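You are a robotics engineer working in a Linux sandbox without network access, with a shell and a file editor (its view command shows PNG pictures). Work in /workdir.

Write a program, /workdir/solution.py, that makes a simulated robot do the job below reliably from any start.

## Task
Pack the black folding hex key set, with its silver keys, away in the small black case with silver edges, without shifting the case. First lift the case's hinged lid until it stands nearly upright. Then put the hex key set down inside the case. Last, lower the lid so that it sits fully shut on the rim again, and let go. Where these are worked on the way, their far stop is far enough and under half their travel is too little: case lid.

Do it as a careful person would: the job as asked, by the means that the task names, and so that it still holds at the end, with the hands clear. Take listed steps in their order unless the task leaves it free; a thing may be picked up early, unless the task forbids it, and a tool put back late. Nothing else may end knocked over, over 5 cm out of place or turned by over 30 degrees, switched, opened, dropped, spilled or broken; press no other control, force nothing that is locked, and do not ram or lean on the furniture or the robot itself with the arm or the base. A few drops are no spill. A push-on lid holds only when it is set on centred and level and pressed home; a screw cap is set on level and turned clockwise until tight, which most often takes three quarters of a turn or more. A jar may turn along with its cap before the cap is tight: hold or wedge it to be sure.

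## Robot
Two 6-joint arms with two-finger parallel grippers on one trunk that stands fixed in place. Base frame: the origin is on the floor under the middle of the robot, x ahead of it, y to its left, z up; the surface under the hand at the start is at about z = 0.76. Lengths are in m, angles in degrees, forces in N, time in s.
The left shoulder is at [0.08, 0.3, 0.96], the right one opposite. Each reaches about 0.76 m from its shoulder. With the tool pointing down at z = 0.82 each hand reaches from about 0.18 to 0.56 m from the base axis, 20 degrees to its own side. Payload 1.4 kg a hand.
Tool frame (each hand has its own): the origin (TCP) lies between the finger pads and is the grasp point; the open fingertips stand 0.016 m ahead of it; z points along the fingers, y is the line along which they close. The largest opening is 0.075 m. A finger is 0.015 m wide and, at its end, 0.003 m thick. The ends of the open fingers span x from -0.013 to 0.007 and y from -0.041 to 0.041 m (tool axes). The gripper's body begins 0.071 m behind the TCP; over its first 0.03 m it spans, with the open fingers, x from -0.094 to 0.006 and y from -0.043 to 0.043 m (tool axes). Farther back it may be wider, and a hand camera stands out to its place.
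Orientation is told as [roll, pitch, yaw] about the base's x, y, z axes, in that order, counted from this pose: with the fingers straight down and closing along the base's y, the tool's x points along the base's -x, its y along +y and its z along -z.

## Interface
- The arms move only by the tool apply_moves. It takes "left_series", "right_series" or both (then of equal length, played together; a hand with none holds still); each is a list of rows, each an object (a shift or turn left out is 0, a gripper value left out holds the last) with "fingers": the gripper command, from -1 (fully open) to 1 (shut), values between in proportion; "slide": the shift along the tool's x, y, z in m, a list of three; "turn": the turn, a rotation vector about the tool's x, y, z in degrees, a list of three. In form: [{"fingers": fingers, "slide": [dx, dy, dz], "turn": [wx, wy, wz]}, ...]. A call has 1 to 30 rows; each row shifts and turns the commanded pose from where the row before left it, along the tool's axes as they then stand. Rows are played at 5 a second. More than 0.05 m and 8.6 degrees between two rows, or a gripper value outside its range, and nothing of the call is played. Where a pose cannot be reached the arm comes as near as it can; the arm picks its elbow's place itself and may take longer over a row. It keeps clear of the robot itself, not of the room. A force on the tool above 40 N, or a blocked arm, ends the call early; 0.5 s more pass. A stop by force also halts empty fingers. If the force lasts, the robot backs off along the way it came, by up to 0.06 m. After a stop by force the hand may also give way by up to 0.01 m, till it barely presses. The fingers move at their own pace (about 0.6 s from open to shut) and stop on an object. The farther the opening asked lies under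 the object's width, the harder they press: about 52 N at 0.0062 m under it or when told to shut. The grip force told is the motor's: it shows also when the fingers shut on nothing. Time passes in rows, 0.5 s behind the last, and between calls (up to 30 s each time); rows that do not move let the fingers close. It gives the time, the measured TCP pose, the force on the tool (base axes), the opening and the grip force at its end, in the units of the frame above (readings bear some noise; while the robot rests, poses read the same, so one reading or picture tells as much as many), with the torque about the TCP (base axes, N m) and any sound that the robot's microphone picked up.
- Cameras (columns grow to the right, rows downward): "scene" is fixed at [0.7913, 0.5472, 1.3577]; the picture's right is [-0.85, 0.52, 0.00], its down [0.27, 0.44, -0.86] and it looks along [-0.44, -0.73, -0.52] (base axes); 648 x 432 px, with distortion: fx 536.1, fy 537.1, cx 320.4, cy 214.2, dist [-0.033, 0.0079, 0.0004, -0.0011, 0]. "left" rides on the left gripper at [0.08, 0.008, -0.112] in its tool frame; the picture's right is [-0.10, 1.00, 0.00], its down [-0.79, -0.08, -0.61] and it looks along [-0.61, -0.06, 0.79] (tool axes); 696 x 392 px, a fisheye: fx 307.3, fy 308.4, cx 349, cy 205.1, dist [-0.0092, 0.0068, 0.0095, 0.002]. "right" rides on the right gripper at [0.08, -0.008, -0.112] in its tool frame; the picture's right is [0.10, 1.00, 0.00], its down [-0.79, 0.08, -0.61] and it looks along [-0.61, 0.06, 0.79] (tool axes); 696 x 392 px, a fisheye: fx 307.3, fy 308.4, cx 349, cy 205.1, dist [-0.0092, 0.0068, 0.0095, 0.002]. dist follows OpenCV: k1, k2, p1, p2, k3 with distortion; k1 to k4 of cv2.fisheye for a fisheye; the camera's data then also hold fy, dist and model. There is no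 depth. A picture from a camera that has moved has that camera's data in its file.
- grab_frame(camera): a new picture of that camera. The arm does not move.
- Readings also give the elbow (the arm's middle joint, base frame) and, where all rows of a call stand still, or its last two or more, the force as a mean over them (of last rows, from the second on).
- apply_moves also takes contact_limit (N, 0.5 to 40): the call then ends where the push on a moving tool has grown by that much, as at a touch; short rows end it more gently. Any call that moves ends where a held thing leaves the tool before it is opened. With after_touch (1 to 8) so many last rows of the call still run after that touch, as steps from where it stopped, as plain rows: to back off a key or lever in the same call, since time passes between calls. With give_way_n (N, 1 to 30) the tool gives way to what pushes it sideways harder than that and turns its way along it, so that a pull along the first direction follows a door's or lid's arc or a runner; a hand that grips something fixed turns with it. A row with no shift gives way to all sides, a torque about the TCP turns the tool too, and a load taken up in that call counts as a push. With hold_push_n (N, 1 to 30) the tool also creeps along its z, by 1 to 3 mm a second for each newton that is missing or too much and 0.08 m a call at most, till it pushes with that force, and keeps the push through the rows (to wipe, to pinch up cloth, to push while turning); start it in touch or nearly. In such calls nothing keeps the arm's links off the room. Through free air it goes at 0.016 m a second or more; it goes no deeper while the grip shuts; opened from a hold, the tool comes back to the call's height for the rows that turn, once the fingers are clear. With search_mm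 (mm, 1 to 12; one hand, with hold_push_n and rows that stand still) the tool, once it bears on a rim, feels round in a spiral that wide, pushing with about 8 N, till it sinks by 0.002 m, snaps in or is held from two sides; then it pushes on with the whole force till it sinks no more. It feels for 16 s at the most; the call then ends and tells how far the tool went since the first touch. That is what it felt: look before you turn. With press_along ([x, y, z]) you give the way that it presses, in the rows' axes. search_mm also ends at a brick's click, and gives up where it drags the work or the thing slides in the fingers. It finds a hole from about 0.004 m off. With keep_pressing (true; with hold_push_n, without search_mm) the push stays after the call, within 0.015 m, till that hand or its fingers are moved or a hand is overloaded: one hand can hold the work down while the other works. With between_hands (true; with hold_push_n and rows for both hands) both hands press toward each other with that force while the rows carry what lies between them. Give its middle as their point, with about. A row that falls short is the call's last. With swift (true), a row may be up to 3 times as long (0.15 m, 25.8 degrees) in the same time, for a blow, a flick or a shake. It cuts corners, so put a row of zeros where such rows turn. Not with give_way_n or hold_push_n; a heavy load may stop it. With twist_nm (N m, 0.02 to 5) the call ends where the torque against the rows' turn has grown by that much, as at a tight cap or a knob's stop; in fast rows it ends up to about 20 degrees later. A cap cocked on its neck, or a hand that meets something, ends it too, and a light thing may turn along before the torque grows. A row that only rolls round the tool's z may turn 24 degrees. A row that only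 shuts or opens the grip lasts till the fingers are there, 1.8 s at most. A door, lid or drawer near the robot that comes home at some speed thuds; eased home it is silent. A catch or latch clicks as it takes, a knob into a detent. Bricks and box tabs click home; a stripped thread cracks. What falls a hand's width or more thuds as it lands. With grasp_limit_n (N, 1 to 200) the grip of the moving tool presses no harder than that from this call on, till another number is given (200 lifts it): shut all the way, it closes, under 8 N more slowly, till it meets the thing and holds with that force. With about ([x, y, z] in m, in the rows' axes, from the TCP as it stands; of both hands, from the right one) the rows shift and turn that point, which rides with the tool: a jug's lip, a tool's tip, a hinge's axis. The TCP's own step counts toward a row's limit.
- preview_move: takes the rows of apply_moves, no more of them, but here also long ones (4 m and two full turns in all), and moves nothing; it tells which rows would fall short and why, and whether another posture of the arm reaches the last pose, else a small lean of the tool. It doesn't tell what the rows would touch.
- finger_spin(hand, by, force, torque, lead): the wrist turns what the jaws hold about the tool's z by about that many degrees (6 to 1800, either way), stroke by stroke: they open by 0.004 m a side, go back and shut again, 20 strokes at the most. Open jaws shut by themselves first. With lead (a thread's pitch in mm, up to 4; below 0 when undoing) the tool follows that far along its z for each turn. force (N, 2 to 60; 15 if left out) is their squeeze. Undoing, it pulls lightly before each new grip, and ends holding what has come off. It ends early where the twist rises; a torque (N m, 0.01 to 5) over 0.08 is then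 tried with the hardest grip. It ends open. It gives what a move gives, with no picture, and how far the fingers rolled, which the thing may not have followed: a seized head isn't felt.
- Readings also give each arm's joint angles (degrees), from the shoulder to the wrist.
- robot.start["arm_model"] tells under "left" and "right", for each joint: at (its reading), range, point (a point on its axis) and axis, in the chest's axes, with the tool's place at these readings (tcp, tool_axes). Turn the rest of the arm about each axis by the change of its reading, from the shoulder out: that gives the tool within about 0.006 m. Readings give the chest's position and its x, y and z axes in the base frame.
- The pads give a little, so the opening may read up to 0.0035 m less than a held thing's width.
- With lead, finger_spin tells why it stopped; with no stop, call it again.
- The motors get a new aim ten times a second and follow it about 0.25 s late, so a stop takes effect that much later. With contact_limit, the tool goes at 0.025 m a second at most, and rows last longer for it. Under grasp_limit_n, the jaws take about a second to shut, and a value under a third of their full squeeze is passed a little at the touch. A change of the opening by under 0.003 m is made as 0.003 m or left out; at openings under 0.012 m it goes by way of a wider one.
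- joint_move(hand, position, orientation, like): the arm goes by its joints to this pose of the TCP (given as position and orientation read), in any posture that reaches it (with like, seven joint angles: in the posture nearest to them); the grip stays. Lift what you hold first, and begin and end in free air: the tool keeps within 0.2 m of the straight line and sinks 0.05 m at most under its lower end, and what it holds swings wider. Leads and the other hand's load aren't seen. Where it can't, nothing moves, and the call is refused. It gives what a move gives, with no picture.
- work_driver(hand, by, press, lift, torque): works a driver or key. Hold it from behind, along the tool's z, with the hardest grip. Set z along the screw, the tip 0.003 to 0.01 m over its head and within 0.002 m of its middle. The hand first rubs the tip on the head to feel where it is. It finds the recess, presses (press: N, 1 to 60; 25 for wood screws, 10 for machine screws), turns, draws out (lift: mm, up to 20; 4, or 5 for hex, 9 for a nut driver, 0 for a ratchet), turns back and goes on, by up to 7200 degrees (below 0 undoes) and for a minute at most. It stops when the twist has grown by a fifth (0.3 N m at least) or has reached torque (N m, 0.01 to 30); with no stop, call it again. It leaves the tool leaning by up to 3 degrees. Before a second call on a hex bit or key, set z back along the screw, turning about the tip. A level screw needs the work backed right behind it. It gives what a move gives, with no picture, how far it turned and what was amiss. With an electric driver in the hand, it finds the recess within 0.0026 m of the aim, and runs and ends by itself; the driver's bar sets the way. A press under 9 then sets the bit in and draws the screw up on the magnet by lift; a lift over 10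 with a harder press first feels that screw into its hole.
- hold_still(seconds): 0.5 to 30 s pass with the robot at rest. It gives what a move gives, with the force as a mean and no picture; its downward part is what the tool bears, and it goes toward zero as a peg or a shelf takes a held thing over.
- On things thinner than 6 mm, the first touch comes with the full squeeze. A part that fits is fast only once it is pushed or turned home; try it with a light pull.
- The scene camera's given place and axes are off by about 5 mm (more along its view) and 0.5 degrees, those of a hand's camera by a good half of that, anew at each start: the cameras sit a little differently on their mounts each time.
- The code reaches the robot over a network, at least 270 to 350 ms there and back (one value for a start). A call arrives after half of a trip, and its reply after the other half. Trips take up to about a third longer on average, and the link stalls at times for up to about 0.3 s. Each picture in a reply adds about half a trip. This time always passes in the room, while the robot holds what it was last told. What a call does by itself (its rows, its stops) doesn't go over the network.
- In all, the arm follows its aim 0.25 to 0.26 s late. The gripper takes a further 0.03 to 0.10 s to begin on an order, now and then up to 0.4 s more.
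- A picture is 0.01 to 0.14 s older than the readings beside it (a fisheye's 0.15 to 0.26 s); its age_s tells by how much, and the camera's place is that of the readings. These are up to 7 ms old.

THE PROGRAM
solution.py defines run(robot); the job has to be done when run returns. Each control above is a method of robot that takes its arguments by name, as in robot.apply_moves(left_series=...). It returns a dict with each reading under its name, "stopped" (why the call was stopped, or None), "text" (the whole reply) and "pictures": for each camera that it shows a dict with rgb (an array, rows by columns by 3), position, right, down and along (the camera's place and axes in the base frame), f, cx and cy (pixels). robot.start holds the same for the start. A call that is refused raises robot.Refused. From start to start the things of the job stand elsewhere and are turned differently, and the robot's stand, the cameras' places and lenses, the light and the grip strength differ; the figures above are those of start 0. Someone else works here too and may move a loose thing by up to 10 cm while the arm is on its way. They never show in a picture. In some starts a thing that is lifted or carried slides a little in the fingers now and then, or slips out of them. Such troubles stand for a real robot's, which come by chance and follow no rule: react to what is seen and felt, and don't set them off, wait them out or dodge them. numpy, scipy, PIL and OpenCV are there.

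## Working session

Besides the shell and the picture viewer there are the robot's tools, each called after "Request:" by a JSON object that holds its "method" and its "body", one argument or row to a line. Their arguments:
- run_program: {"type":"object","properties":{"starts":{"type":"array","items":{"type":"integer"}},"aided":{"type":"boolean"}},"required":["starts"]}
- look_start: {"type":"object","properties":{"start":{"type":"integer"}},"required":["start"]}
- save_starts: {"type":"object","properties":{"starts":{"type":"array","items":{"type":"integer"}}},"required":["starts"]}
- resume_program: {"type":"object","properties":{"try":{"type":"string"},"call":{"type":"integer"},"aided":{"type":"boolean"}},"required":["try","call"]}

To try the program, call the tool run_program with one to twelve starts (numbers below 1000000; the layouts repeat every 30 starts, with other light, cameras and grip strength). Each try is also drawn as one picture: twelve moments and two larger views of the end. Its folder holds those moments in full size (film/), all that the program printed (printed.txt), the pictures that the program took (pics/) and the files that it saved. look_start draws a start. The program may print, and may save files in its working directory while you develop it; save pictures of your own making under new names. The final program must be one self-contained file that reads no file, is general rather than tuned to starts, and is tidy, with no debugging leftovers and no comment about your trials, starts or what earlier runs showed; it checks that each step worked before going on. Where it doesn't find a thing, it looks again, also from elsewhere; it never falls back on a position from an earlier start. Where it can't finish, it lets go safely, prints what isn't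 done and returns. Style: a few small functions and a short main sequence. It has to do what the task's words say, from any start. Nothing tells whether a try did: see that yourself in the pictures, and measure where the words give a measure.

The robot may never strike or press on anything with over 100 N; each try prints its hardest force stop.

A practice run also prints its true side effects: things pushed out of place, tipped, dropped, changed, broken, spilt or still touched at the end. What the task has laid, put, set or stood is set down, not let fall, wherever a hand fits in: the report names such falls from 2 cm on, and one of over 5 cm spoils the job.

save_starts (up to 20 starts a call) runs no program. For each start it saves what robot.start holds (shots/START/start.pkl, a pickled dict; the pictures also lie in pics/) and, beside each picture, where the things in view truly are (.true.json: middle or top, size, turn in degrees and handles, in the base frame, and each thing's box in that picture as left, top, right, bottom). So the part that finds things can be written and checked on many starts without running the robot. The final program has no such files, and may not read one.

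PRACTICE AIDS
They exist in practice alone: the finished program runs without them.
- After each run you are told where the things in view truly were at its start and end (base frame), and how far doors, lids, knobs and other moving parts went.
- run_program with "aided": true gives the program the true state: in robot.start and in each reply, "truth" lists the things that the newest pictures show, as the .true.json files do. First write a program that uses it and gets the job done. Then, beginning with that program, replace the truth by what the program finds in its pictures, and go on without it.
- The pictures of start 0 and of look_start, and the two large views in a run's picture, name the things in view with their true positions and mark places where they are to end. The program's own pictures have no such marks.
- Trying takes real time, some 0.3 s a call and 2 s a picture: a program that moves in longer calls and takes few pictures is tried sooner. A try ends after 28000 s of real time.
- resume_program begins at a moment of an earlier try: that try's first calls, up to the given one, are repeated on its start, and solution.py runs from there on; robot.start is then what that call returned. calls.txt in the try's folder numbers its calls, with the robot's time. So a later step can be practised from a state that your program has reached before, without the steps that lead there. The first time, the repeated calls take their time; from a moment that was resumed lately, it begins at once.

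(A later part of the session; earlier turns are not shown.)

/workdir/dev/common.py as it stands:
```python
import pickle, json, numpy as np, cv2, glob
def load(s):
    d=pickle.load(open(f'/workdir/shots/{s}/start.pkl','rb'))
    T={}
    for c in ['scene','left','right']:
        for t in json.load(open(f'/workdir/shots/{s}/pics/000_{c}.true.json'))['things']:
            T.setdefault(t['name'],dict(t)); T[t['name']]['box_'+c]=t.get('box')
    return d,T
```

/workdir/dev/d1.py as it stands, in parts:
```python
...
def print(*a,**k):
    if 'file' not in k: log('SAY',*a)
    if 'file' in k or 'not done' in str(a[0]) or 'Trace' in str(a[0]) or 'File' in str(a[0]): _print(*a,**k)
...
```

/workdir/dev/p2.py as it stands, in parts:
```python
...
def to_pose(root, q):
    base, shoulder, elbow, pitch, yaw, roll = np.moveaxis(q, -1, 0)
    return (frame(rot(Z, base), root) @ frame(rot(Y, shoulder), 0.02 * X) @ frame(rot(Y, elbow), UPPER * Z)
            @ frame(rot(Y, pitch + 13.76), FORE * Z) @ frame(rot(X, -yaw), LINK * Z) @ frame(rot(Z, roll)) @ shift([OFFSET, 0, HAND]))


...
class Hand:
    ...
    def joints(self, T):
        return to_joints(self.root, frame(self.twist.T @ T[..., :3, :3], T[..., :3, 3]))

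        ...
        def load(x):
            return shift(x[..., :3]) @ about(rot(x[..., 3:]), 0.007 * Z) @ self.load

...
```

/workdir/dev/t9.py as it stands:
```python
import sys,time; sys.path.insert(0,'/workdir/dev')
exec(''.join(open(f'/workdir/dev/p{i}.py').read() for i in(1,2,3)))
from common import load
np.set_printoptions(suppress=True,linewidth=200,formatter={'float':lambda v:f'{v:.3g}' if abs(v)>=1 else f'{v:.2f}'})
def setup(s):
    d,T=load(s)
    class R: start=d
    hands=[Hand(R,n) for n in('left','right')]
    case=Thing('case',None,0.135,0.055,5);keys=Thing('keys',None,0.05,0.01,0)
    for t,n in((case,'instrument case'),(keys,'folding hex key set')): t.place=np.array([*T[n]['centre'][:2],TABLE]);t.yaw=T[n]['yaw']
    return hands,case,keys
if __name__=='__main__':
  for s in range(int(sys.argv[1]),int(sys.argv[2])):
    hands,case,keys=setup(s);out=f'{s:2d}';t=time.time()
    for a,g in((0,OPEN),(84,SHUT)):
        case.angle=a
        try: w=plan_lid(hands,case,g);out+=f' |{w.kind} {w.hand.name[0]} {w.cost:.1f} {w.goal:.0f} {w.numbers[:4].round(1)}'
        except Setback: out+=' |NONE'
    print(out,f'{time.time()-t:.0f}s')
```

Request:
{"method": "run_program", "body": {
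  "starts": [0,9,25,29],
  "aided": true
}}

```text
start 0: the program ran to its end; ended at 280 s after 123 calls; force stops 0; side effects: none; picture: runs/017_start0/film.png
truly, at the start (base frame, m): case lid middle [0.579, -0.156, 0.861], turned to -0.0 degrees (shut 0.0, open 88.0); folding hex key set middle [0.494, -0.081, 0.77], turned 175.0 degrees; instrument case middle [0.579, -0.156, 0.805], turned -135.0 degrees; mode switch middle [0.526, -0.351, 0.823], slid to 0.0 (shut 0.0, open 0.016); cycle key middle [0.553, -0.321, 0.82], slid to -0.0 (shut 0.0, open 0.003); printed wedge middle [0.383, -0.169, 0.764], turned -135.0 degrees; driver power switch middle [0.556, -0.38, 0.823], slid to 0.0 (shut 0.0, open 0.016); close key middle [0.576, -0.298, 0.82], slid to -0.0 (shut 0.0, open 0.003); steel base plate middle [0.425, -0.456, 0.766], turned -135.0 degrees; claw driver middle [0.573, -0.332, 0.788], turned -135.0 degrees; open key middle [0.6, -0.274, 0.82], slid to -0.0 (shut 0.0, open 0.003); thinnest hex key middle [0.479, -0.089, 0.782], turned to 17.0 degrees (shut 0.0, open 180.0); thin hex key middle [0.483, -0.085, 0.782], turned to 13.0 degrees (shut 0.0, open 180.0); thick hex key middle [0.487, -0.08, 0.781], turned to 9.0 degrees (shut 0.0, open 180.0); thickest hex key middle [0.491, -0.074, 0.779], turned to 3.8 degrees (shut 0.0, open 180.0); flat mailer middle [0.509, -0.612, 0.781], turned -107.0 degrees
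truly, at the end (base frame, m): case lid middle [0.61, -0.19, 0.888], turned to 86.5 degrees (shut 0.0, open 88.0); folding hex key set middle [0.59, -0.15, 0.775], turned -132.0 degrees; instrument case middle [0.577, -0.157, 0.805], turned -134.0 degrees; printed wedge middle [0.383, -0.169, 0.764], turned -135.0 degrees; mode switch middle [0.526, -0.351, 0.823], slid to 0.0 (shut 0.0, open 0.016); steel base plate middle [0.425, -0.456, 0.766], turned -135.0 degrees; cycle key middle [0.553, -0.321, 0.82], slid to -0.0 (shut 0.0, open 0.003); driver power switch middle [0.556, -0.38, 0.823], slid to 0.0 (shut 0.0, open 0.016); close key middle [0.576, -0.298, 0.82], slid to -0.0 (shut 0.0, open 0.003); claw driver middle [0.573, -0.332, 0.788], turned -135.0 degrees; open key middle [0.6, -0.274, 0.82], slid to -0.0 (shut 0.0, open 0.003); thinnest hex key middle [0.587, -0.167, 0.787], turned to 16.6 degrees (shut 0.0, open 180.0); thin hex key middle [0.586, -0.161, 0.786], turned to 12.2 degrees (shut 0.0, open 180.0); thick hex key middle [0.585, -0.155, 0.784], turned to 5.7 degrees (shut 0.0, open 180.0); thickest hex key middle [0.582, -0.148, 0.782], turned to -0.0 degrees (shut 0.0, open 180.0)
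truly, parts that move: case lid turns from 0 (shut) to 88 (open) degrees: -0 at the start, -0 to 86.5 on the way, 86.5 at the end; mode switch slides from 0 (shut) to 16 (open) mm: 0 at the start, 0 to 0 on the way, 0 at the end; cycle key slides from 0 (shut) to 3 (open) mm: -0 at the start, -0 to -0 on the way, -0 at the end; driver power switch slides from 0 (shut) to 16 (open) mm: 0 at the start, 0 to 0 on the way, 0 at the end; close key slides from 0 (shut) to 3 (open) mm: -0 at the start, -0 to -0 on the way, -0 at the end; open key slides from 0 (shut) to 3 (open) mm: -0 at the start, -0 to -0 on the way, -0 at the end; thinnest hex key turns from 0 (shut) to 180 (open) degrees: 17 at the start, 16.6 to 17 on the way, 16.6 at the end; thin hex key turns from 0 (shut) to 180 (open) degrees: 13 at the start, 12.2 to 13 on the way, 12.2 at the end
not done: putting the hex key set in

start 9: the program ran to its end; ended at 247 s after 127 calls; force stops 0; side effects: none; picture: runs/017_start9/film.png
truly, at the start (base frame, m): case lid middle [0.611, -0.161, 0.861], turned to -0.0 degrees (shut 0.0, open 88.0); folding hex key set middle [0.663, 0.037, 0.77], turned -45.0 degrees; instrument case middle [0.611, -0.161, 0.805], turned 67.0 degrees; mode switch middle [0.491, -0.386, 0.823], slid to 0.0 (shut 0.0, open 0.016); cycle key middle [0.518, -0.356, 0.82], slid to -0.0 (shut 0.0, open 0.003); close key middle [0.541, -0.333, 0.82], slid to -0.0 (shut 0.0, open 0.003); printed wedge middle [0.347, -0.204, 0.764], turned -135.0 degrees; driver power switch middle [0.52, -0.416, 0.823], slid to 0.0 (shut 0.0, open 0.016); open key middle [0.564, -0.31, 0.82], slid to -0.0 (shut 0.0, open 0.003); claw driver middle [0.537, -0.368,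 0.788], turned -135.0 degrees; steel base plate middle [0.39, -0.491, 0.766], turned -135.0 degrees; wooden test cylinder middle [0.689, -0.414, 0.815], turned -135.0 degrees; flat mailer middle [0.474, -0.647, 0.781], turned -107.0 degrees; socket middle [0.708, 0.1, 0.774], turned -135.0 degrees; driver mains cord middle [0.737, -0.487, 0.917]; thickest hex key middle [0.661, 0.029, 0.779], turned to 3.8 degrees (shut 0.0, open 180.0)
truly, at the end (base frame, m): case lid middle [0.592, -0.158, 0.861], turned to -0.0 degrees (shut 0.0, open 88.0); folding hex key set middle [0.595, -0.175, 0.775], turned 71.0 degrees; instrument case middle [0.591, -0.158, 0.805], turned 70.0 degrees; printed wedge middle [0.347, -0.204, 0.764], turned -135.0 degrees; mode switch middle [0.491, -0.386, 0.823], slid to 0.0 (shut 0.0, open 0.016); cycle key middle [0.518, -0.356, 0.82], slid to -0.0 (shut 0.0, open 0.003); close key middle [0.541, -0.333, 0.82], slid to -0.0 (shut 0.0, open 0.003); driver power switch middle [0.52, -0.416, 0.823], slid to 0.0 (shut 0.0, open 0.016); steel base plate middle [0.39, -0.491, 0.766], turned -135.0 degrees; open key middle [0.564, -0.31, 0.82], slid to -0.0 (shut 0.0, open 0.003); claw driver middle [0.537, -0.368, 0.788], turned -135.0 degrees; thinnest hex key middle [0.591, -0.158, 0.787], turned to 17.0 degrees (shut 0.0, open 180.0); thin hex key middle [0.594, -0.163, 0.787], turned to 13.0 degrees (shut 0.0, open 180.0); thick hex key middle [0.598, -0.168, 0.785], turned to 7.9 degrees (shut 0.0, open 180.0); thickest hex key middle [0.603, -0.174, 0.782], turned to -0.0 degrees (shut 0.0, open 180.0)
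truly, parts that move: case lid turns from 0 (shut) to 88 (open) degrees: -0 at the start, -0 to 88 on the way, -0 at the end; mode switch slides from 0 (shut) to 16 (open) mm: 0 at the start, 0 to 0 on the way, 0 at the end; cycle key slides from 0 (shut) to 3 (open) mm: -0 at the start, -0 to -0 on the way, -0 at the end; close key slides from 0 (shut) to 3 (open) mm: -0 at the start, -0 to -0 on the way, -0 at the end; driver power switch slides from 0 (shut) to 16 (open) mm: 0 at the start, 0 to 0 on the way, 0 at the end; open key slides from 0 (shut) to 3 (open) mm: -0 at the start, -0 to -0 on the way, -0 at the end; thickest hex key turns from 0 (shut) to 180 (open) degrees: 3.8 at the start, -0 to 3.8 on the way, -0 at the end; thick hex key turns from 0 (shut) to 180 (open) degrees: 9 at the start, 7.9 to 9 on the way, 7.9 at the end

start 25: the program ran to its end; ended at 418 s after 170 calls; force stops 0; side effects: none; picture: runs/017_start25/film.png
truly, at the start (base frame, m): case lid middle [0.65, 0.025, 0.861], turned to -0.0 degrees (shut 0.0, open 88.0); folding hex key set middle [0.503, -0.042, 0.77], turned -147.0 degrees; instrument case middle [0.65, 0.025, 0.805], turned 89.0 degrees; mode switch middle [0.526, -0.351, 0.823], slid to 0.0 (shut 0.0, open 0.016); cycle key middle [0.553, -0.321, 0.82], slid to -0.0 (shut 0.0, open 0.003); printed wedge middle [0.383, -0.169, 0.764], turned -135.0 degrees; driver power switch middle [0.556, -0.38, 0.823], slid to 0.0 (shut 0.0, open 0.016); close key middle [0.576, -0.298, 0.82], slid to -0.0 (shut 0.0, open 0.003); steel base plate middle [0.425, -0.456, 0.766], turned -135.0 degrees; claw driver middle [0.573, -0.332, 0.788], turned -135.0 degrees; open key middle [0.6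, -0.274, 0.82], slid to -0.0 (shut 0.0, open 0.003); thinnest hex key middle [0.495, -0.057, 0.782], turned to 17.0 degrees (shut 0.0, open 180.0); thin hex key middle [0.496, -0.052, 0.782], turned to 13.0 degrees (shut 0.0, open 180.0); thick hex key middle [0.496, -0.045, 0.781], turned to 9.0 degrees (shut 0.0, open 180.0); thickest hex key middle [0.496, -0.038, 0.779], turned to 3.8 degrees (shut 0.0, open 180.0); wooden test cylinder middle [0.725, -0.378, 0.815], turned -135.0 degrees
truly, at the end (base frame, m): case lid middle [0.6, 0.028, 0.888], turned to 88.0 degrees (shut 0.0, open 88.0); folding hex key set middle [0.662, 0.026, 0.812], turned -6.0 degrees; instrument case middle [0.647, 0.022, 0.805], turned 84.0 degrees; printed wedge middle [0.383, -0.169, 0.764], turned -135.0 degrees; mode switch middle [0.526, -0.351, 0.823], slid to 0.0 (shut 0.0, open 0.016); steel base plate middle [0.425, -0.456, 0.766], turned -135.0 degrees; cycle key middle [0.553, -0.321, 0.82], slid to -0.0 (shut 0.0, open 0.003); driver power switch middle [0.556, -0.38, 0.823], slid to 0.0 (shut 0.0, open 0.016); close key middle [0.576, -0.298, 0.82], slid to -0.0 (shut 0.0, open 0.003); claw driver middle [0.573, -0.332, 0.788], turned -135.0 degrees; open key middle [0.6, -0.274, 0.82], slid to -0.0 (shut 0.0, open 0.003); ratchet middle [0.175, -0.673, 0.772], turned 118.0 degrees; plain carton middle [0.484, -0.694, 1.02], turned -107.0 degrees
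truly, parts that move: case lid turns from 0 (shut) to 88 (open) degrees: -0 at the start, -0 to 88 on the way, 88 at the end; mode switch slides from 0 (shut) to 16 (open) mm: 0 at the start, 0 to 0 on the way, 0 at the end; cycle key slides from 0 (shut) to 3 (open) mm: -0 at the start, -0 to -0 on the way, -0 at the end; driver power switch slides from 0 (shut) to 16 (open) mm: 0 at the start, 0 to 0 on the way, 0 at the end; close key slides from 0 (shut) to 3 (open) mm: -0 at the start, -0 to -0 on the way, -0 at the end; open key slides from 0 (shut) to 3 (open) mm: -0 at the start, -0 to -0 on the way, -0 at the end; thinnest hex key turns from 0 (shut) to 180 (open) degrees: 17 at the start, 16.8 to 17 on the way, 16.8 at the end; thin hex key turns from 0 (shut) to 180 (open) degrees: 13 at the start, 12.6 to 13 on the way, 12.6 at the end
not done: putting the hex key set in

start 29: the program ran to its end; ended at 260 s after 126 calls; force stops 0; side effects: none; picture: runs/017_start29/film.png
truly, at the start (base frame, m): case lid middle [0.37, -0.176, 0.861], turned to -0.0 degrees (shut 0.0, open 88.0); folding hex key set middle [0.436, 0.012, 0.77], turned 6.0 degrees; instrument case middle [0.37, -0.176, 0.805], turned 53.0 degrees; mode switch middle [0.42, -0.315, 0.823], slid to 0.0 (shut 0.0, open 0.016); cycle key middle [0.447, -0.286, 0.82], slid to -0.0 (shut 0.0, open 0.003); driver power switch middle [0.45, -0.345, 0.823], slid to 0.0 (shut 0.0, open 0.016); close key middle [0.47, -0.262, 0.82], slid to -0.0 (shut 0.0, open 0.003); claw driver middle [0.467, -0.297, 0.788], turned -135.0 degrees; open key middle [0.494, -0.239, 0.82], slid to -0.0 (shut 0.0, open 0.003); steel base plate middle [0.319, -0.421, 0.766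], turned -135.0 degrees; wooden test cylinder middle [0.619, -0.343, 0.815], turned -135.0 degrees; printed wedge middle [0.276, -0.134, 0.764], turned -135.0 degrees; socket middle [0.528, 0.061, 0.774], turned -135.0 degrees; driver mains cord middle [0.667, -0.416, 0.917]; flat mailer middle [0.403, -0.576, 0.781], turned -107.0 degrees; thinnest hex key middle [0.45, 0.022, 0.782], turned to 17.0 degrees (shut 0.0, open 180.0)
truly, at the end (base frame, m): case lid middle [0.372, -0.179, 0.861], turned to -0.0 degrees (shut 0.0, open 88.0); instrument case middle [0.372, -0.179, 0.805], turned 54.0 degrees; mode switch middle [0.42, -0.315, 0.823], slid to 0.0 (shut 0.0, open 0.016); cycle key middle [0.447, -0.286, 0.82], slid to -0.0 (shut 0.0, open 0.003); driver power switch middle [0.45, -0.345, 0.823], slid to 0.0 (shut 0.0, open 0.016); steel base plate middle [0.319, -0.421, 0.766], turned -135.0 degrees; close key middle [0.47, -0.262, 0.82], slid to -0.0 (shut 0.0, open 0.003); claw driver middle [0.467, -0.297, 0.788], turned -135.0 degrees; open key middle [0.494, -0.239, 0.82], slid to -0.0 (shut 0.0, open 0.003); printed wedge middle [0.276, -0.134, 0.764], turned -135.0 degrees; plain carton middle [0.378, -0.658, 1.02], turned -107.0 degrees; flat mailer middle [0.403, -0.576, 0.781], turned -107.0 degrees; supply carton middle [0.388, -0.654, 0.894], turned -107.0 degrees; wooden test cylinder middle [0.619, -0.343, 0.815], turned -135.0 degrees; socket middle [0.528, 0.061, 0.774], turned -135.0 degrees; driver mains cord middle [0.667, -0.416, 0.917]
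truly, parts that move: case lid turns from 0 (shut) to 88 (open) degrees: -0 at the start, -0 to 88 on the way, -0 at the end; mode switch slides from 0 (shut) to 16 (open) mm: 0 at the start, 0 to 0 on the way, 0 at the end; cycle key slides from 0 (shut) to 3 (open) mm: -0 at the start, -0 to -0 on the way, -0 at the end; driver power switch slides from 0 (shut) to 16 (open) mm: 0 at the start, 0 to 0 on the way, 0 at the end; close key slides from 0 (shut) to 3 (open) mm: -0 at the start, -0 to -0 on the way, -0 at the end; open key slides from 0 (shut) to 3 (open) mm: -0 at the start, -0 to -0 on the way, -0 at the end; thinnest hex key turns from 0 (shut) to 180 (open) degrees: 17 at the start, 16.8 to 17 on the way, 16.8 at the end; thickest hex key turns from 0 (shut) to 180 (open) degrees: 3.8 at the start, 0 to 3.8 on the way, -0 at the end
```

```bash
cd /workdir; sed -i "s/if 'trying' in l: cur\['e'\].append(.*/if 'SAY' in l: cur['e'].append('['+re.sub(r'stopped in row \\\\d+ \\\\(\\\\w+ hand\\\\): |; the comm.*','',l.split(': ',1)[1])[:40]+']')/" dev/sl.py; python3 dev/sl.py runs/017*; for s in 0 25; do echo == $s; sed -n '/pickplan/,$p' runs/017_start$s/log.txt | cut -c1-170 | grep -v travel| head -48; done
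```

```text
== runs/017_start0
 4 pinch l p60 g47 -0->47 d[-1. -1.] y0 z0 
 29 lift l p6 g86 47->86 d[0. 0.] y0 z0 
[123] end lid 86 case [2.1 -0.7 0.0] y1 hex [-14.1 4.5 15.0] y2 t0
== runs/017_start25
 4 pinch r p-60 g86 -0->-0 d[0. 0.] y0 z0 [the case was not clearly seen from close]
 13 pinch r p-60 g86 -0->55 d[-2. -1.] y1 z0 [the held thing left the tool]
 39 pinch l p-64 g86 55->55 d[0. 0.] y0 z0 [the case was not clearly seen from close]
 49 pinch l p-63 g86 55->64 d[0. 3.] y-2 z0 [the held thing left the tool]
 70 lift r p9 g86 64->88 d[-1.  3.] y-3 z0 
[170] end lid 88 case [-3.1 2.9 0.0] y-5 hex [5.5 -14.5 52.0] y-90 t79
== runs/017_start29
 4 pinch r p-22 g47 -0->50 d[-2. -4.] y0 z0 
 28 lift r p17 g86 50->87 d[0. 0.] y0 z0 
 93 push l p52 g-3 88->-0 d[1. 1.] y0 z0 
[126] end lid -0 case [-1.2 -3.4 0.0] y1 hex [-3.7 8.5 15.0] y9 t0
== runs/017_start9
 4 pinch r p-39 g86 -0->76 d[-6. 12.] y-1 z1 
 35 lift r p20 g86 76->88 d[0. 0.] y0 z0 
 93 push r p38 g-3 84->-0 d[-1.  0.] y0 z0 
[127] end lid -0 case [-5.1 19.6 0.0] y3 hex [-14.6 -9.6 15.0] y1 t0
== 0
[51] pickplan left 19.6 [36.0 32.2 -0.8 13.4 192.4 -34.8 -51.5 6.3 -0.4]
[51] pickplan right 4.5 [29.8 36.3 -0.8 -6.5 -2.6 -25.7 17.0 8.8 7.6]
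[51] r grip 0.075 {} -> 0.0751 lid 86 case [-0.7 -0.7 0.0] y0 hex [7.8 -112.4 10.0] y-50 t0
[54] r hex  12 q0.74 [] [8.8 -2.8 -10.5 0.3 -1.4 2.0 0.8 0.0] a0.0 lid 86 case [-0.7 -0.7 0.0] y0 hex [7.8 -112.4 10.0] y-50 t0
[54] pickplan right 6.9 [37.0 36.4 -0.8 3.3 30.2 -51.9 52.5 -7.1 3.1]
[55] r grip 0.05 {} -> 0.05 lid 86 case [-0.7 -0.7 0.0] y0 hex [7.8 -112.4 10.0] y-50 t0
[58]   move [2.0 1.0 2.7] 50.0 [4.3 4.2 -0.8] lid 86 case [-0.7 -0.7 0.0] y0 hex [7.8 -112.4 10.0] y-50 t0
[59] r hex  3 q0.65 [] [1.2 1.7 2.4 0.1 0.0 -0.1 0.1 0.0] a0.0 lid 86 case [-0.7 -0.7 0.0] y0 hex [7.8 -112.4 10.0] y-50 t0
[61]   move [2.5 1.4 0.7] 50.0 [2.0 1.8 -0.4] lid 86 case [-0.7 -0.7 0.0] y0 hex [7.8 -112.4 10.0] y-50 t0
[62] r hex  3 q0.68 [] [1.5 -0.1 -0.8 0.1 -0.1 0.1 0.1 0.0] a0.0 lid 86 case [-0.7 -0.7 0.0] y0 hex [7.8 -112.4 10.0] y-50 t0
[64]   move [-1.1 1.2 -0.5] 50.0 [-3.5 -3.2 1.6] lid 86 case [-0.7 -0.7 0.0] y0 hex [7.8 -112.4 10.0] y-50 t0
[65] r grip 0 {'force': 40} -> 0.0305 lid 86 case [-0.7 -0.7 0.0] y0 hex [7.8 -112.4 10.0] y-50 t0
[66]   move [-2.1 -2.2 -1.5] 30.5 [-0.9 0.9 -3.3] lid 86 case [-0.7 -0.7 0.0] y0 hex [17.7 -113.8 59.0] y-49 t1
[67] r load q0.61 [] [0.1 0.1 -0.4 -0.1 0.0 -0.1]  lid 86 case [-0.7 -0.7 0.0] y0 hex [17.7 -113.8 60.0] y-49 t1
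[67] placing [-2.2 -20.6 12.1 0.9 2.9] low 26 mid [0.9 2.9 53.6]
[71] r case 12 q0.70 [0.69] [-1.1 -5.4 -6.1 1.2 -0.1 0.1 0.1 1.3] a85.3 lid 86 case [-0.7 -0.7 0.0] y0 hex [37.5 -46.0 237.0] y-2 t22
[72] r load q0.74 [] [-0.0 0.1 0.2 -0.0 0.2 -0.1]  lid 86 case [-0.7 -0.7 0.0] y0 hex [37.5 -46.0 237.0] y-2 t22
[72] placing [-0.3 -23.8 16.1 0.3 2.0] low 28 mid [0.3 2.0 58.6]
[77]   move [0.1 -0.4 -2.1] 30.5 [4.3 1.3 -1.2] lid 86 case [-0.7 -0.7 0.0] y0 hex [10.6 -0.7 150.0] y0 t28
[78] r case 3 q0.77 [] [2.3 3.2 0.7 0.3 -0.1 0.1 0.2 1.0] a86.2 lid 86 case [-0.7 -0.7 0.0] y0 hex [10.6 -0.7 151.0] y0 t28
[79] r load q0.63 [] [-2.8 0.5 -0.3 0.4 1.2 0.2]  lid 86 case [-0.7 -0.7 0.0] y0 hex [10.6 -0.7 151.0] y0 t28
[79] placing [-0.3 -24.2 13.9 0.3 0.4] low 27 mid [0.3 0.4 57.4]
[81]   move [-0.3 -1.3 1.9] 30.5 [-1.0 0.2 -2.9] lid 86 case [-0.7 -0.7 0.0] y0 hex [9.9 -1.4 140.0] y1 t26
[82] r case 3 q0.77 [] [0.6 0.2 -1.4 -0.0 0.0 0.1 -0.0 -0.1] a86.2 lid 86 case [-0.7 -0.7 0.0] y0 hex [9.9 -1.4 140.0] y1 t26
[83] r load q0.65 [] [0.1 0.2 0.2 0.1 -1.7 0.1]  lid 86 case [-0.7 -0.7 0.0] y0 hex [9.9 -1.4 140.0] y1 t26
[83] placing [-0.3 -24.5 13.9 0.3 0.4] low 61 mid [0.3 0.4 91.8]
[85]   move [-0.2 -0.0 3.2] 30.5 [6.0 2.0 -0.4] lid 86 case [-0.7 -0.7 0.0] y0 hex [10.6 -0.7 138.0] y1 t28
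[86]   move [1.6 2.0 11.9] 30.5 [0.1 -0.7 0.2] lid 86 case [-0.7 -0.7 0.0] y0 hex [7.1 -0.0 108.0] y1 t27
[87] r grip 0.039 {} -> 0.0386 lid 86 case [2.1 -0.7 0.0] y1 hex [-14.1 4.5 15.0] y2 t0
[88]   move [0.9 -1.3 -17.9] 38.6 [10.5 3.1 1.7] lid 86 case [2.1 -0.7 0.0] y1 hex [-14.1 4.5 15.0] y2 t0
[90] REFUSED joint_move it found no way there; nothing moved
[92] TEXT ["right hand out of reach, approached as far as the arm can: row 9 (row 9: the arm would meet the robot's body; short by 0.006 m and 1.0 degrees)"]
[92] SAY putting the hex key set in: the arm fell short
[94] search hex key set 0 q0.56 [503.4 -330.2 760.0 295.3 -0.0 -0.0 0.1 0.0]
[94] search hex key set 90 q0.45 [654.1 -308.0 760.0 -87.3 -0.0 0.0 0.0 90.0]
[94] search hex key set -90 q0.53 [649.6 -310.3 760.0 100.0 0.1 -0.0 -0.0 -90.0]
[94] search hex key set 180 q0.76 [511.3 -280.0 760.0 45.3 0.0 -0.0 0.0 180.0]
[94] pickplan left 107.2 [-32.5 9.9 -1.0 -22.0 182.3 50.2 139.5 11.1 -5.2]
[94] pickplan right 11.4 [-37.0 -45.6 0.3 13.0 181.2 34.6 163.5 11.6 -3.2]
[95] r grip 0.075 {} -> 0.0745 lid 86 case [2.1 -0.7 0.0] y1 hex [-14.1 4.5 15.0] y2 t0
[97] r hex  12 q0.29 [0.27] [4.8 -56.1 -3.9 -0.8 -0.3 -0.0 -0.2 0.0] a0.0 lid 86 case [2.1 -0.7 0.0] y1 hex [-14.1 4.5 15.0] y2 t0
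[99] search hex key set 0 q0.55 [503.5 -330.3 760.0 295.2 -0.0 -0.0 0.1 0.0]
[99] search hex key set 90 q0.46 [654.5 -307.8 760.0 -87.9 -0.0 0.0 0.0 90.0]
[99] search hex key set -90 q0.54 [648.9 -310.4 760.0 101.6 0.1 0.0 -0.0 -90.0]
[99] search hex key set 180 q0.76 [511.4 -280.0 760.0 45.2 0.0 -0.0 0.0 180.0]
[99] SAY putting the hex key set in: the hex key set was not where it had been
[99] pickplan left 106.8 [-37.0 10.1 -1.0 -22.0 178.6 49.0 135.1 -5.7 -3.6]
[99] pickplan right 9.0 [-27.8 -40.4 0.1 -10.7 176.8 19.5 165.7 -6.5 4.2]
== 25
[95] pickplan left 14.7 [36.9 33.8 0.9 1.1 -31.9 -45.4 -62.0 16.6 -8.1]
[95] pickplan right 27.7 [-4.2 18.8 -0.1 21.3 179.4 50.9 0.9 -20.9 -12.8]
[96] l grip 0.075 {} -> 0.0744 lid 88 case [-3.1 4.9 0.0] y-4 hex [-76.1 135.9 10.0] y128 t0
[99] l hex  12 q0.79 [] [0.5 -13.2 4.8 0.6 -0.1 0.0 0.1 0.0] a0.0 lid 88 case [-3.1 4.9 0.0] y-4 hex [-76.1 135.9 10.0] y128 t0
[99] pickplan left 14.9 [34.3 27.0 0.7 8.4 -36.3 -44.5 -46.6 21.4 -9.7]
[100] l grip 0.05 {} -> 0.0496 lid 88 case [-3.1 4.9 0.0] y-4 hex [-76.1 135.9 10.0] y128 t0
[103]   move [1.6 -1.2 9.5] 49.6 [0.8 -1.6 -2.3] lid 88 case [-3.1 4.9 0.0] y-4 hex [-76.1 135.9 10.0] y128 t0
[104] l hex  3 q0.50 [] [-5.2 -3.1 1.8 0.1 -0.1 0.2 0.1 0.0] a0.0 lid 88 case [-3.1 4.9 0.0] y-4 hex [-76.1 135.9 10.0] y128 t0
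[106]   move [0.5 1.1 -1.1] 49.6 [1.3 -0.4 -0.2] lid 88 case [-3.1 4.9 0.0] y-4 hex [-76.1 135.9 10.0] y128 t0
[107] l hex  3 q0.66 [] [-0.4 0.2 1.2 -0.0 0.0 -0.0 0.0 0.0] a0.0 lid 88 case [-3.1 4.9 0.0] y-4 hex [-76.1 135.9 10.0] y128 t0
[109]   move [0.9 1.3 0.6] 49.6 [-4.3 4.9 1.4] lid 88 case [-3.1 4.9 0.0] y-4 hex [-76.1 135.9 10.0] y128 t0
[110] l grip 0 {'force': 40} -> 0.0316 lid 88 case [-3.1 4.9 0.0] y-4 hex [-76.1 135.9 11.0] y128 t1
[111]   move [-1.9 -2.5 -1.0] 31.2 [-0.7 0.3 -4.7] lid 88 case [-3.1 4.9 0.0] y-4 hex [-79.0 134.6 56.0] y128 t5
[112] l load q0.67 [] [1.5 -0.0 -1.4 0.1 -3.2 -0.1]  lid 88 case [-3.1 4.9 0.0] y-4 hex [-79.0 134.6 56.0] y128 t5
[112] placing [-31.6 -39.0 -51.7 10.8 -6.3] low 29 mid [10.8 -6.3 71.7]
[114] REFUSED joint_move it found no way there; nothing moved
[118] l case 12 q0.58 [0.54] [15.5 -0.3 -5.1 0.1 0.9 -0.3 0.1 4.7] a88.7 lid 88 case [-3.1 4.9 0.0] y-4 hex [30.0 104.0 198.0] y-43 t52
[119] l load q0.51 [] [0.3 0.0 -0.4 0.0 -0.3 -0.0]  lid 88 case [-3.1 4.9 0.0] y-4 hex [30.0 104.0 198.0] y-43 t52
[119] placing [-32.1 -49.9 -55.3 21.4 -10.9] low 25 mid [21.4 -10.9 71.7]
[124]   move [-2.8 1.6 7.4] 31.2 [11.4 -2.2 0.1] lid 88 case [-3.1 4.9 0.0] y-4 hex [28.5 -4.5 161.0] y-34 t68
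[125] l case 3 q0.63 [] [3.1 -4.0 4.2 -0.1 -0.2 -0.0 0.1 -5.4] a83.3 lid 88 case [-3.1 4.9 0.0] y-4 hex [28.5 -4.5 161.0] y-34 t68
[126] l load q0.31 [] [-0.4 0.0 -0.6 0.1 -2.1 -0.0]  lid 88 case [-3.1 4.9 0.0] y-4 hex [28.5 -4.5 161.0] y-34 t68
[126] placing [-29.9 -45.8 -58.7 23.8 -9.3] low 41 mid [23.8 -9.3 87.0]
[128]   move [-1.0 -0.1 -2.0] 31.2 [-2.6 0.6 -3.6] lid 88 case [-3.1 4.9 0.0] y-4 hex [21.1 -12.2 142.0] y-32 t69
[129] l case 3 q0.70 [] [-0.4 2.5 -0.7 -0.5 0.4 -0.1 -0.3 3.1] a86.4 lid 88 case [-3.1 4.9 0.0] y-4 hex [21.1 -12.2 142.0] y-32 t69
[130] l load q0.18 [] [1.3 0.0 0.6 0.2 -0.5 -0.1]  lid 88 case [-3.1 4.9 0.0] y-4 hex [21.1 -12.2 143.0] y-32 t69
[130] placing [-31.5 -46.0 -59.5 22.2 -9.7] low 34 mid [22.2 -9.7 80.1]
[132]   move [-2.2 0.5 1.8] 31.2 [8.3 -2.6 0.5] lid 88 case [-3.1 4.9 0.0] y-4 hex [22.1 -11.1 145.0] y-35 t70
[133]   move [0.0 -0.3 1.6] 30.8 [1.1 -1.0 2.5] lid 88 case [-3.1 2.9 0.0] y-5 hex [22.3 -11.7 81.0] y-34 t70
[134] l grip 0.039 {} -> 0.0388 lid 88 case [-3.1 2.9 0.0] y-5 hex [5.5 -14.5 52.0] y-93 t79
[135]   move [6.1 0.8 5.4] 38.8 [-12.2 3.0 -1.8] lid 88 case [-3.1 2.9 0.0] y-5 hex [5.5 -14.5 52.0] y-90 t79
[139] search hex key set 0 q0.54 [638.4 54.0 760.0 257.9 -0.0 -0.1 0.0 0.0]
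[139] search hex key set 90 q0.00 [676.0 -71.8 760.0 65.8 0.0 0.0 0.0 90.0]
[139] search hex key set -90 q0.86 [612.3 24.4 760.1 263.4 -0.2 -0.1 0.0 -90.0]
[139] search hex key set 180 q0.00 [680.3 -76.0 760.0 245.9 0.0 0.0 0.0 180.0]
[139] pickplan left 48.6 [-37.0 -37.3 -0.1 14.5 158.1 36.4 -28.7 14.9 -6.6]
[139] pickplan right 59.8 [-24.7 32.6 -0.6 16.9 177.7 46.7 -87.6 -9.3 -18.6]
[140] l grip 0.075 {} -> 0.0748 lid 88 case [-3.1 2.9 0.0] y-5 hex [5.5 -14.5 52.0] y-90 t79
[142] l hex  12 q0.00 [0.0] [30.6 -23.9 17.3 0.0 0.3 -0.0 -0.5 0.0] a0.0 lid 88 case [-3.1 2.9 0.0] y-5 hex [5.5 -14.5 52.0] y-90 t79
[144] search hex key set 0 q0.53 [637.3 53.1 760.0 440.9 -0.0 -0.1 0.0 0.0]
[144] search hex key set 90 q0.00 [693.0 -33.5 760.0 86.1 0.0 0.0 0.0 90.0]
[144] search hex key set -90 q0.80 [612.6 25.6 760.1 263.5 -0.2 -0.1 0.0 -90.0]
[144] search hex key set 180 q0.50 [573.7 -272.8 760.0 225.3 -0.0 0.0 -0.0 180.0]
[144] SAY putting the hex key set in: the hex key set was not where it had been
[144] pickplan left 50.0 [-36.7 -32.2 -0.5 12.1 148.4 35.0 -19.5 4.7 -5.7]
[144] pickplan right 59.1 [-11.7 46.6 -0.4 16.2 172.1 25.1 -91.8 -19.0 -16.7]
[144] l grip 0.075 {} -> 0.0748 lid 88 case [-3.1 2.9 0.0] y-5 hex [5.5 -14.5 52.0] y-90 t79
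[146] l hex  12 q0.00 [0.0] [13.7 -23.3 8.1 0.0 -0.4 -0.1 0.4 0.0] a0.0 lid 88 case [-3.1 2.9 0.0] y-5 hex [5.5 -14.5 52.0] y-90 t79
```

```bash
cd /workdir; sed -n '1,/lift/p' runs/017_start9/log.txt | cut -c1-125 | sed 's/hex \[.*//' | tail -n +4; echo; sed -n '/^\[13\] plan/,/^\[39\]/p' runs/017_start25/log.txt | sed 's/hex \[.*//' | cut -c1-125 | tail -n +4; grep -E "^\[(8[4-9]|9[0-3])\].*travel" runs/017_start0/log.txt;  grep -E "^\[(7[0-9])\].*travel" runs/017_start0/log.txt; pip list 2>/dev/null | head -30
```

```text
[4] search hex key set 0 q0.89 [662.0 37.5 760.0 675.3 0.0 0.0 0.0 0.0]
[4] plan pinch right 3.1 86.0 [0.1 -39.0 0.8 0.1 0.0 0.0]
[4] r grip 0.075 {} -> 0.075 lid -0 case [0.0 0.0 0.0] y0 
[5] r travel [21.0 40.0 48.0 51.0 -16.0 28.0] [-0.1 -0.6 0.8 -0.3 0.4 -0.4]
[6] r case 12 q0.91 [] [-2.6 0.1 -1.7 -0.2 0.6 0.8 -0.5 0.0] a0.0 lid -0 case [0.0 0.0 0.0] y0 
[7] r grip 0.034 {} -> 0.0344 lid -0 case [0.0 0.0 0.0] y0 
[8] r travel [13.0 50.0 37.0 47.0 -21.0 30.0] [-0.0 -0.7 0.7 0.5 0.2 -0.1]
[9]   move [2.2 -0.4 -1.6] 34.4 [1.5 1.1 3.1] lid -0 case [0.0 0.0 0.0] y0 
[10] r case 3 q0.87 [] [0.4 -0.2 -0.8 0.0 0.2 0.2 0.0 0.0] a0.0 lid -0 case [0.0 0.0 0.0] y0 
[11]   move [-0.3 0.8 1.8] 34.4 [7.2 2.5 0.1] lid -0 case [0.0 0.0 0.0] y0 
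[12] r case 3 q0.84 [] [0.7 -0.7 1.0 -0.1 0.0 -0.0 -0.1 0.0] a0.0 lid -0 case [0.0 0.0 0.0] y0 
[14]   move [-0.4 -1.1 -2.1] 34.4 [4.4 1.4 -0.3] lid -0 case [0.0 0.0 0.0] y0 
[15]   move [0.3 2.0 2.6] 34.4 [1.2 -0.4 1.7] lid -0 case [0.0 0.0 0.0] y0 
[16] r grip 0 {'force': 12} -> 0.0198 lid -0 case [0.0 0.0 0.0] y0 
[17]   move [1.2 0.1 -4.6] 19.8 [6.0 1.3 -4.1] lid 1 case [-0.4 0.9 0.0] y0 
[18]   move [0.1 -0.9 -2.8] 19.5 [3.0 0.6 -2.9] lid 5 case [-1.3 0.5 0.0] y0 
[19]   move [-2.8 0.1 1.6] 19.5 [7.6 2.8 -0.7] lid 14 case [-2.2 0.1 0.0] y-1 
[20]   move [0.1 -0.5 -3.3] 19.5 [4.6 1.4 -1.9] lid 17 case [-2.2 0.1 0.0] y-1 
[21]   move [-2.4 0.0 1.1] 19.5 [13.6 3.8 -0.3] lid 25 case [-2.2 0.1 0.0] y-1 
[22]   move [-1.2 -0.6 -2.6] 19.2 [7.0 1.6 0.0] lid 31 case [-2.2 0.1 0.0] y-1 
[23]   move [-1.1 -0.3 -1.5] 19.2 [8.4 3.0 -1.3] lid 36 case [-2.2 0.1 0.0] y0 
[24]   move [-2.6 0.1 -0.7] 19.5 [7.8 1.9 -1.1] lid 44 case [-2.2 0.1 0.0] y0 
[25]   move [0.1 0.4 -1.6] 19.8 [6.3 1.3 -0.8] lid 49 case [-2.2 0.1 0.0] y0 
[26]   move [-0.7 0.0 -1.6] 19.8 [5.9 1.9 -1.6] lid 56 case [-2.2 0.1 0.0] y0 
[27]   move [-1.6 0.9 -1.4] 19.8 [6.4 1.9 -1.4] lid 62 case [-2.2 0.1 0.0] y0 
[28]   move [0.2 0.4 0.2] 19.8 [6.0 2.3 -3.2] lid 68 case [-3.9 1.6 1.0] y0 
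[29]   move [-0.1 -0.2 0.5] 19.5 [5.6 2.0 -1.8] lid 71 case [-5.5 5.3 1.0] y0 
[30]   move [0.0 -1.2 1.1] 19.5 [6.5 2.6 -0.5] lid 74 case [-7.1 9.0 1.0] y-1 
[31]   move [0.3 -1.1 2.2] 19.5 [6.5 1.2 -1.4] lid 76 case [-7.3 12.1 1.0] y-1 
[32] r grip 0.034 {} -> 0.0344 lid 76 case [-6.4 12.5 0.0] y-1 
[33]   move [7.5 3.7 14.1] 34.4 [4.8 1.3 0.6] lid 76 case [-6.4 12.5 0.0] y-1 
[34] r travel [23.0 20.0 73.0 40.0 -17.0 37.0] [0.2 -0.0 0.0 0.2 -0.3 -0.0]
[35] r case 12 q0.91 [0.89] [-13.2 -1.3 -3.6 -1.5 -0.1 0.2 -0.2 -5.2] a78.8 lid 76 case [-6.4 12.5 0.0] y-1 
[35] plan lift right 0.7 86.0 [69.2 19.9 -12.3 0.0 -0.9 -0.0]

[16] r case 12 q0.84 [] [-13.0 -5.9 -16.3 1.2 -0.1 0.4 0.1 0.0] a0.0 lid -0 case [0.0 0.0 0.0] y0 
[17] r grip 0.034 {} -> 0.0344 lid -0 case [0.0 0.0 0.0] y0 
[18] r travel [30.0 57.0 35.0 15.0 -23.0 21.0] [0.1 -0.6 0.3 0.3 0.2 -0.0]
[19]   move [-1.4 -0.3 -7.6] 34.4 [-6.4 -3.4 -0.6] lid -0 case [0.0 0.0 0.0] y0 
[20] r case 3 q0.70 [] [0.8 -0.9 0.5 0.5 -0.7 0.1 0.3 0.0] a0.0 lid -0 case [0.0 0.0 0.0] y0 
[21]   move [3.0 1.0 4.7] 34.4 [-14.1 -8.2 -1.4] lid -0 case [0.0 0.0 0.0] y0 
[22] r case 3 q0.72 [] [-0.6 0.0 0.1 0.1 -0.1 0.1 0.1 0.0] a0.0 lid -0 case [0.0 0.0 0.0] y0 
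[24]   move [-1.6 -1.3 4.9] 34.4 [9.8 5.4 -1.4] lid -0 case [0.0 0.0 0.0] y0 
[25]   move [-1.0 0.1 1.2] 34.4 [-6.8 -4.4 1.5] lid -0 case [0.0 0.0 0.0] y0 
[26] r grip 0 {'force': 12} -> 0.0196 lid -0 case [1.0 0.0 0.0] y0 
[27]   move [0.6 1.0 -4.4] 19.6 [1.5 0.4 -3.8] lid 0 case [-0.0 1.0 0.0] y0 
[28]   move [-0.5 -0.9 -5.5] 19.6 [2.8 0.8 -3.8] lid 3 case [-1.0 2.0 0.0] y-1 
[29]   move [-1.4 -0.6 -1.1] 19.6 [9.8 6.3 -1.1] lid 7 case [-1.0 2.0 0.0] y-1 
[30]   move [-1.7 -1.0 -2.2] 19.6 [8.1 5.0 -1.2] lid 13 case [-2.0 2.0 0.0] y-1 
[31]   move [-1.3 -0.7 -4.6] 19.6 [-0.2 -0.7 -3.7] lid 16 case [-2.0 2.0 0.0] y-1 
[32]   move [-0.4 -1.2 0.8] 19.2 [11.8 6.3 -0.5] lid 24 case [-2.0 -0.0 0.0] y1 
[33]   move [-0.2 -0.4 -0.7] 19.2 [8.4 3.4 -1.5] lid 31 case [-2.0 -1.0 0.0] y1 
[34]   move [0.6 -0.6 -0.3] 19.2 [9.1 4.1 -1.3] lid 36 case [-2.0 -1.0 0.0] y1 
[35]   move [-0.4 -1.4 -0.1] 19.2 [11.9 7.2 -1.0] lid 43 case [-2.0 -1.0 0.0] y1 
[36]   move [-0.4 -0.3 -0.6] 19.2 [7.6 4.7 -0.5] lid 48 case [-2.0 -1.0 0.0] y1 
[37]   move [0.8 -0.7 -1.3] 19.2 [7.0 4.7 -1.5] lid 54 case [-2.0 -1.0 0.0] y1 
[38] STOP stopped in row 4 (right hand): the held thing left the tool; the commanded pose is now the measured one
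[38] SAY opening the lid: stopped in row 4 (right hand): the held thing left the tool; the commanded pose is now the measured
[39]   move [-0.4 1.1 -1.8] 0.0 [9.0 5.6 0.3] lid 55 case [-2.0 -1.0 0.0] y1 
[93] r travel [0.0 -48.0 118.0 48.0 0.0 0.0] [0.2 -0.2 0.6 0.5 0.1 -0.1]
[70] r travel [19.0 36.0 37.0 74.0 -1.0 -33.0] [0.1 -0.2 -0.1 0.8 -0.1 0.2]
[75] r travel [18.0 50.0 32.0 69.0 -5.0 -39.0] [0.2 -0.3 0.4 0.6 0.2 0.5]
```

View /workdir/runs/017_start0/film.png

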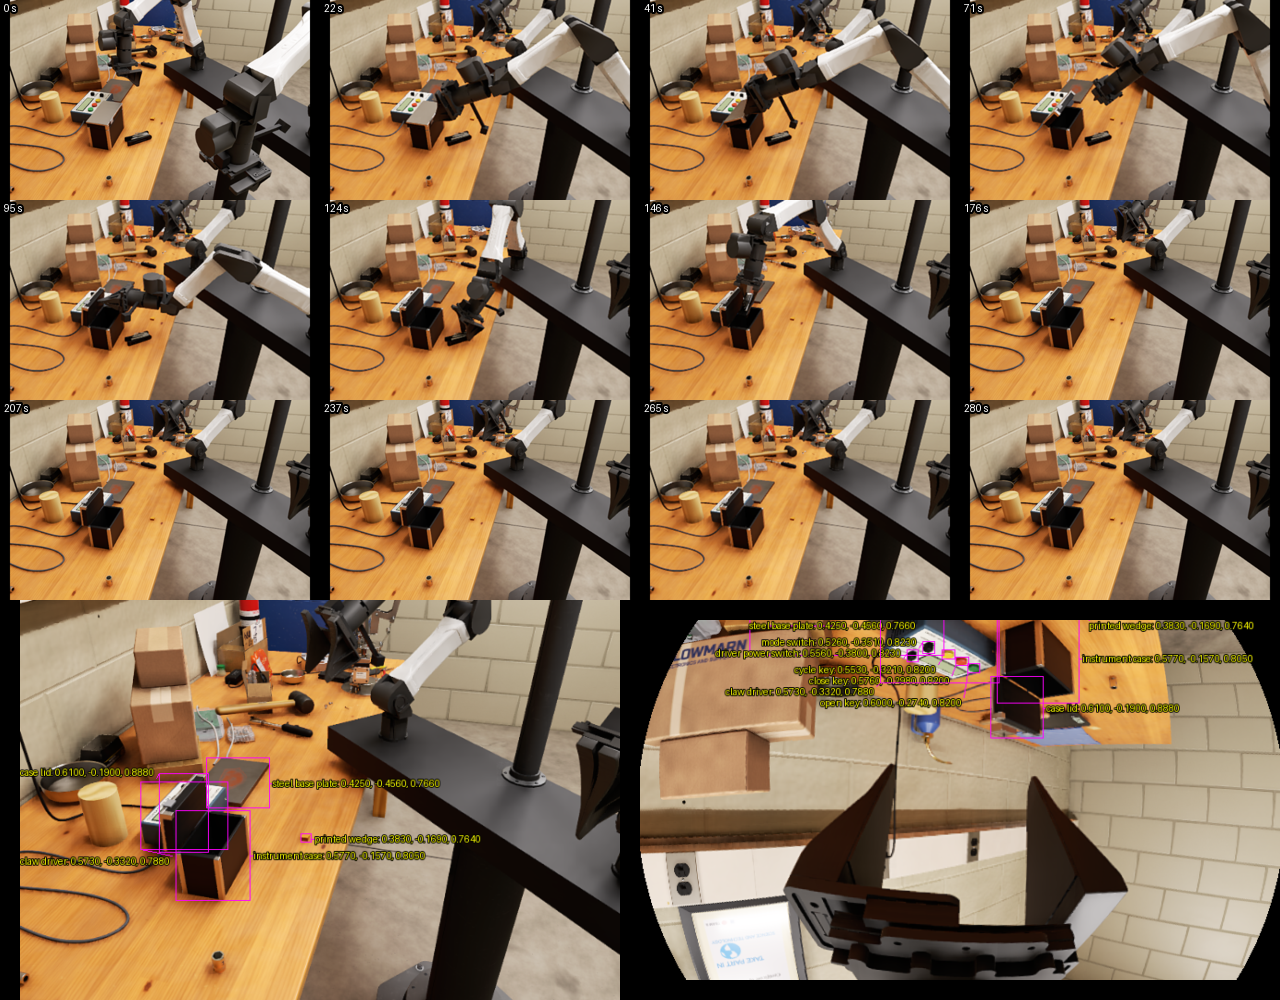

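```bash
cd /workdir/dev; cat > jl.py <<'E'
from t9 import *
import pickle
np.set_printoptions(formatter={'float':lambda v:f'{v:6.1f}'})
J=pickle.load(open(f'../runs/{sys.argv[1]}/joints.pkl','rb'))
root=lambda n:np.array([0.06,0.3 if n=='left' else -0.3,0.96])
L=[i for i,j in enumerate(J) if j[7]]
a,b=(int(v) for v in sys.argv[2:4]);base=L[0] if len(sys.argv)>4 and sys.argv[4]=='first' else L[-1]
for i in range(base+a,base+b):
    n,k,aim,read,tgt,force,gap,ld=J[i];print(i,n[0],k,'tgt',tgt,'err',read-tgt,'lag',aim-read,force[:3],int(ld),(to_pose(root(n),read)[:3,3]*1000).round())
E
python3 jl.py 017_start0 -4 8; python3 jl.py 017_start25 0 7 first
```

```text
54 r f tgt [  17.0   50.8   32.9   67.3   -2.6  -39.4] err [   0.1    0.5   -0.5    0.6    0.1   -0.3] lag [  -0.3    0.1   -0.1   -0.6    0.1   -0.3] [   5.8    2.8    0.5] 1 [ 552.0 -186.0  913.0]
55 r f tgt [  17.0   50.8   32.9   67.3   -2.6  -39.4] err [  -0.0   -0.5    0.6   -0.3   -0.4    0.3] lag [  -0.3   -1.4   -0.8   -0.3   -0.1   -0.1] [  -1.0    0.2   -2.9] 1 [ 553.0 -187.0  917.0]
56 r f tgt [  17.4   54.5   26.4   72.0   -3.9  -39.1] err [  -0.1    0.7   -1.6    0.9    0.1   -0.0] lag [   0.2    0.0    0.1   -0.6   -0.2   -0.1] [  -0.9   -1.2   -0.5] 1 [ 556.0 -186.0  915.0]
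57 r f tgt [  17.4   54.5   26.4   72.0   -3.9  -39.1] err [  -0.0   -0.9    1.0   -0.6    0.1    0.1] lag [   0.2   -1.2   -0.1   -0.5   -0.3   -0.2] [   6.0    2.0   -0.4] 1 [ 554.0 -186.0  917.0]
58 r f tgt [  17.4   53.3   37.9   61.7   -3.9  -39.1] err [   0.2   -1.4    0.1   -0.1   -0.0   -0.0] lag [   0.1    0.3   -0.2   -0.5   -0.2   -0.1] [   0.1   -0.7    0.2] 1 [ 556.0 -184.0  885.0]
59 r f tgt [  17.4   56.2   19.7   77.0   -3.9  -39.1] err [  -0.1    3.3   -2.3    1.0   -0.1   -0.1] lag [  -0.2   -1.0    1.3   -1.0   -0.1   -0.0] [  10.5    3.1    1.7] 0 [ 555.0 -187.0  911.0]
60 r j tgt [  17.3   51.5   27.0   78.0   -4.0  -39.2] err [   0.0   -0.6    1.9   -2.4   -0.1   -0.2] lag [   0.0    0.6   -1.9    2.4    0.1    0.2] [  -5.4   -1.7   -2.9] 0 [ 534.0 -194.0  931.0]
61 r j tgt [   0.0  -48.0  118.0   48.0    0.0    0.0] err [   0.2   -0.2    0.6    0.5    0.1   -0.1] lag [  -0.2    0.2   -0.6   -0.5   -0.1    0.1] [  -2.0    3.0   -3.7] 0 [ 268.0 -299.0 1025.0]
62 r j tgt [  -4.3   25.3   80.7   45.2   18.0  -48.1] err [   0.2   -0.6    0.7    0.6   -0.2    0.1] lag [  -0.2    0.6   -0.7   -0.6    0.2   -0.1] [  -3.1    1.0   -0.2] 0 [ 464.0 -309.0  888.0]
63 r j tgt [   0.0  -48.0  118.0   48.0    0.0    0.0] err [  -0.2    0.2   -0.3   -1.0    0.2    0.0] lag [   0.2   -0.2    0.3    1.0   -0.2    0.0] [   0.7   -3.2    2.4] 0 [ 275.0 -300.0 1034.0]
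64 r j tgt [  -4.3   16.6   94.4   32.2   16.4  -33.8] err [   0.1   -0.4    0.4    0.9   -0.3    0.3] lag [  -0.1    0.4   -0.4   -0.9    0.3   -0.3] [  -4.5    1.8   -0.5] 0 [ 447.0 -306.0  887.0]
65 r j tgt [   0.0  -48.0  118.0   48.0    0.0    0.0] err [   0.0    0.1   -0.2   -0.9    0.1   -0.4] lag [   0.0   -0.1    0.2    0.9   -0.1    0.4] [   0.4   -1.3    1.0] 0 [ 274.0 -300.0 1033.0]
74 l f tgt [ -54.3   58.9   44.7   48.5   27.0   92.1] err [  -0.1    0.2   -0.6    0.5   -0.7   -0.2] lag [   0.2   -1.8    0.4   -0.6    0.3    0.5] [  -0.7    0.3   -4.7] 1 [ 468.0  -76.0  841.0]
75 l j tgt [ -54.4   47.1   52.4   49.0   26.3   91.9] err [   0.0    1.0   -0.4    0.6   -0.4   -0.1] lag [   0.0   -1.0    0.4   -0.6    0.4    0.1] [   4.7   -7.2   -1.5] 1 [ 456.0  -61.0  896.0]
76 l f tgt [ -16.8   29.3   44.5   54.4  -14.0  -44.4] err [  -0.1   -0.4    0.6    0.1    1.2    0.5] lag [   0.3   -1.1   -0.8   -0.5   -1.1   -0.6] [  -1.7   -1.0   -4.1] 1 [ 524.0   89.0 1060.0]
77 l j tgt [ -16.8   29.3   44.5   54.4  -14.0  -44.4] err [  -0.1   -0.4    0.6    0.1    1.2    0.5] lag [   0.3   -1.1   -0.8   -0.5   -1.1   -0.6] [  -1.7   -1.0   -4.1] 1 [ 524.0   89.0 1060.0]
78 l j tgt [ -16.8   41.3   36.1   54.4  -14.0  -44.4] err [   0.0    0.1    1.4   -0.4    0.8    0.4] lag [  -0.0   -0.1   -1.4    0.4   -0.8   -0.4] [  -1.1   -0.2   -2.8] 1 [ 559.0   79.0  998.0]
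79 l j tgt [ -16.8   33.4   37.5   54.0  -13.2  -44.0] err [  -0.1    1.0   -0.3    0.7    0.3    0.0] lag [   0.1   -1.0    0.3   -0.7   -0.3    0.0] [   3.1   -0.7   -0.2] 1 [ 549.0   82.0 1061.0]
80 l j tgt [ -16.3   53.4   15.2   41.0  -10.9  -38.2] err [  -0.2   -1.2    1.8   -0.4    0.1   -0.3] lag [   0.2    1.2   -1.8    0.4   -0.1    0.3] [ -13.2    3.7   -6.0] 1 [ 656.0   63.0 1054.0]
```

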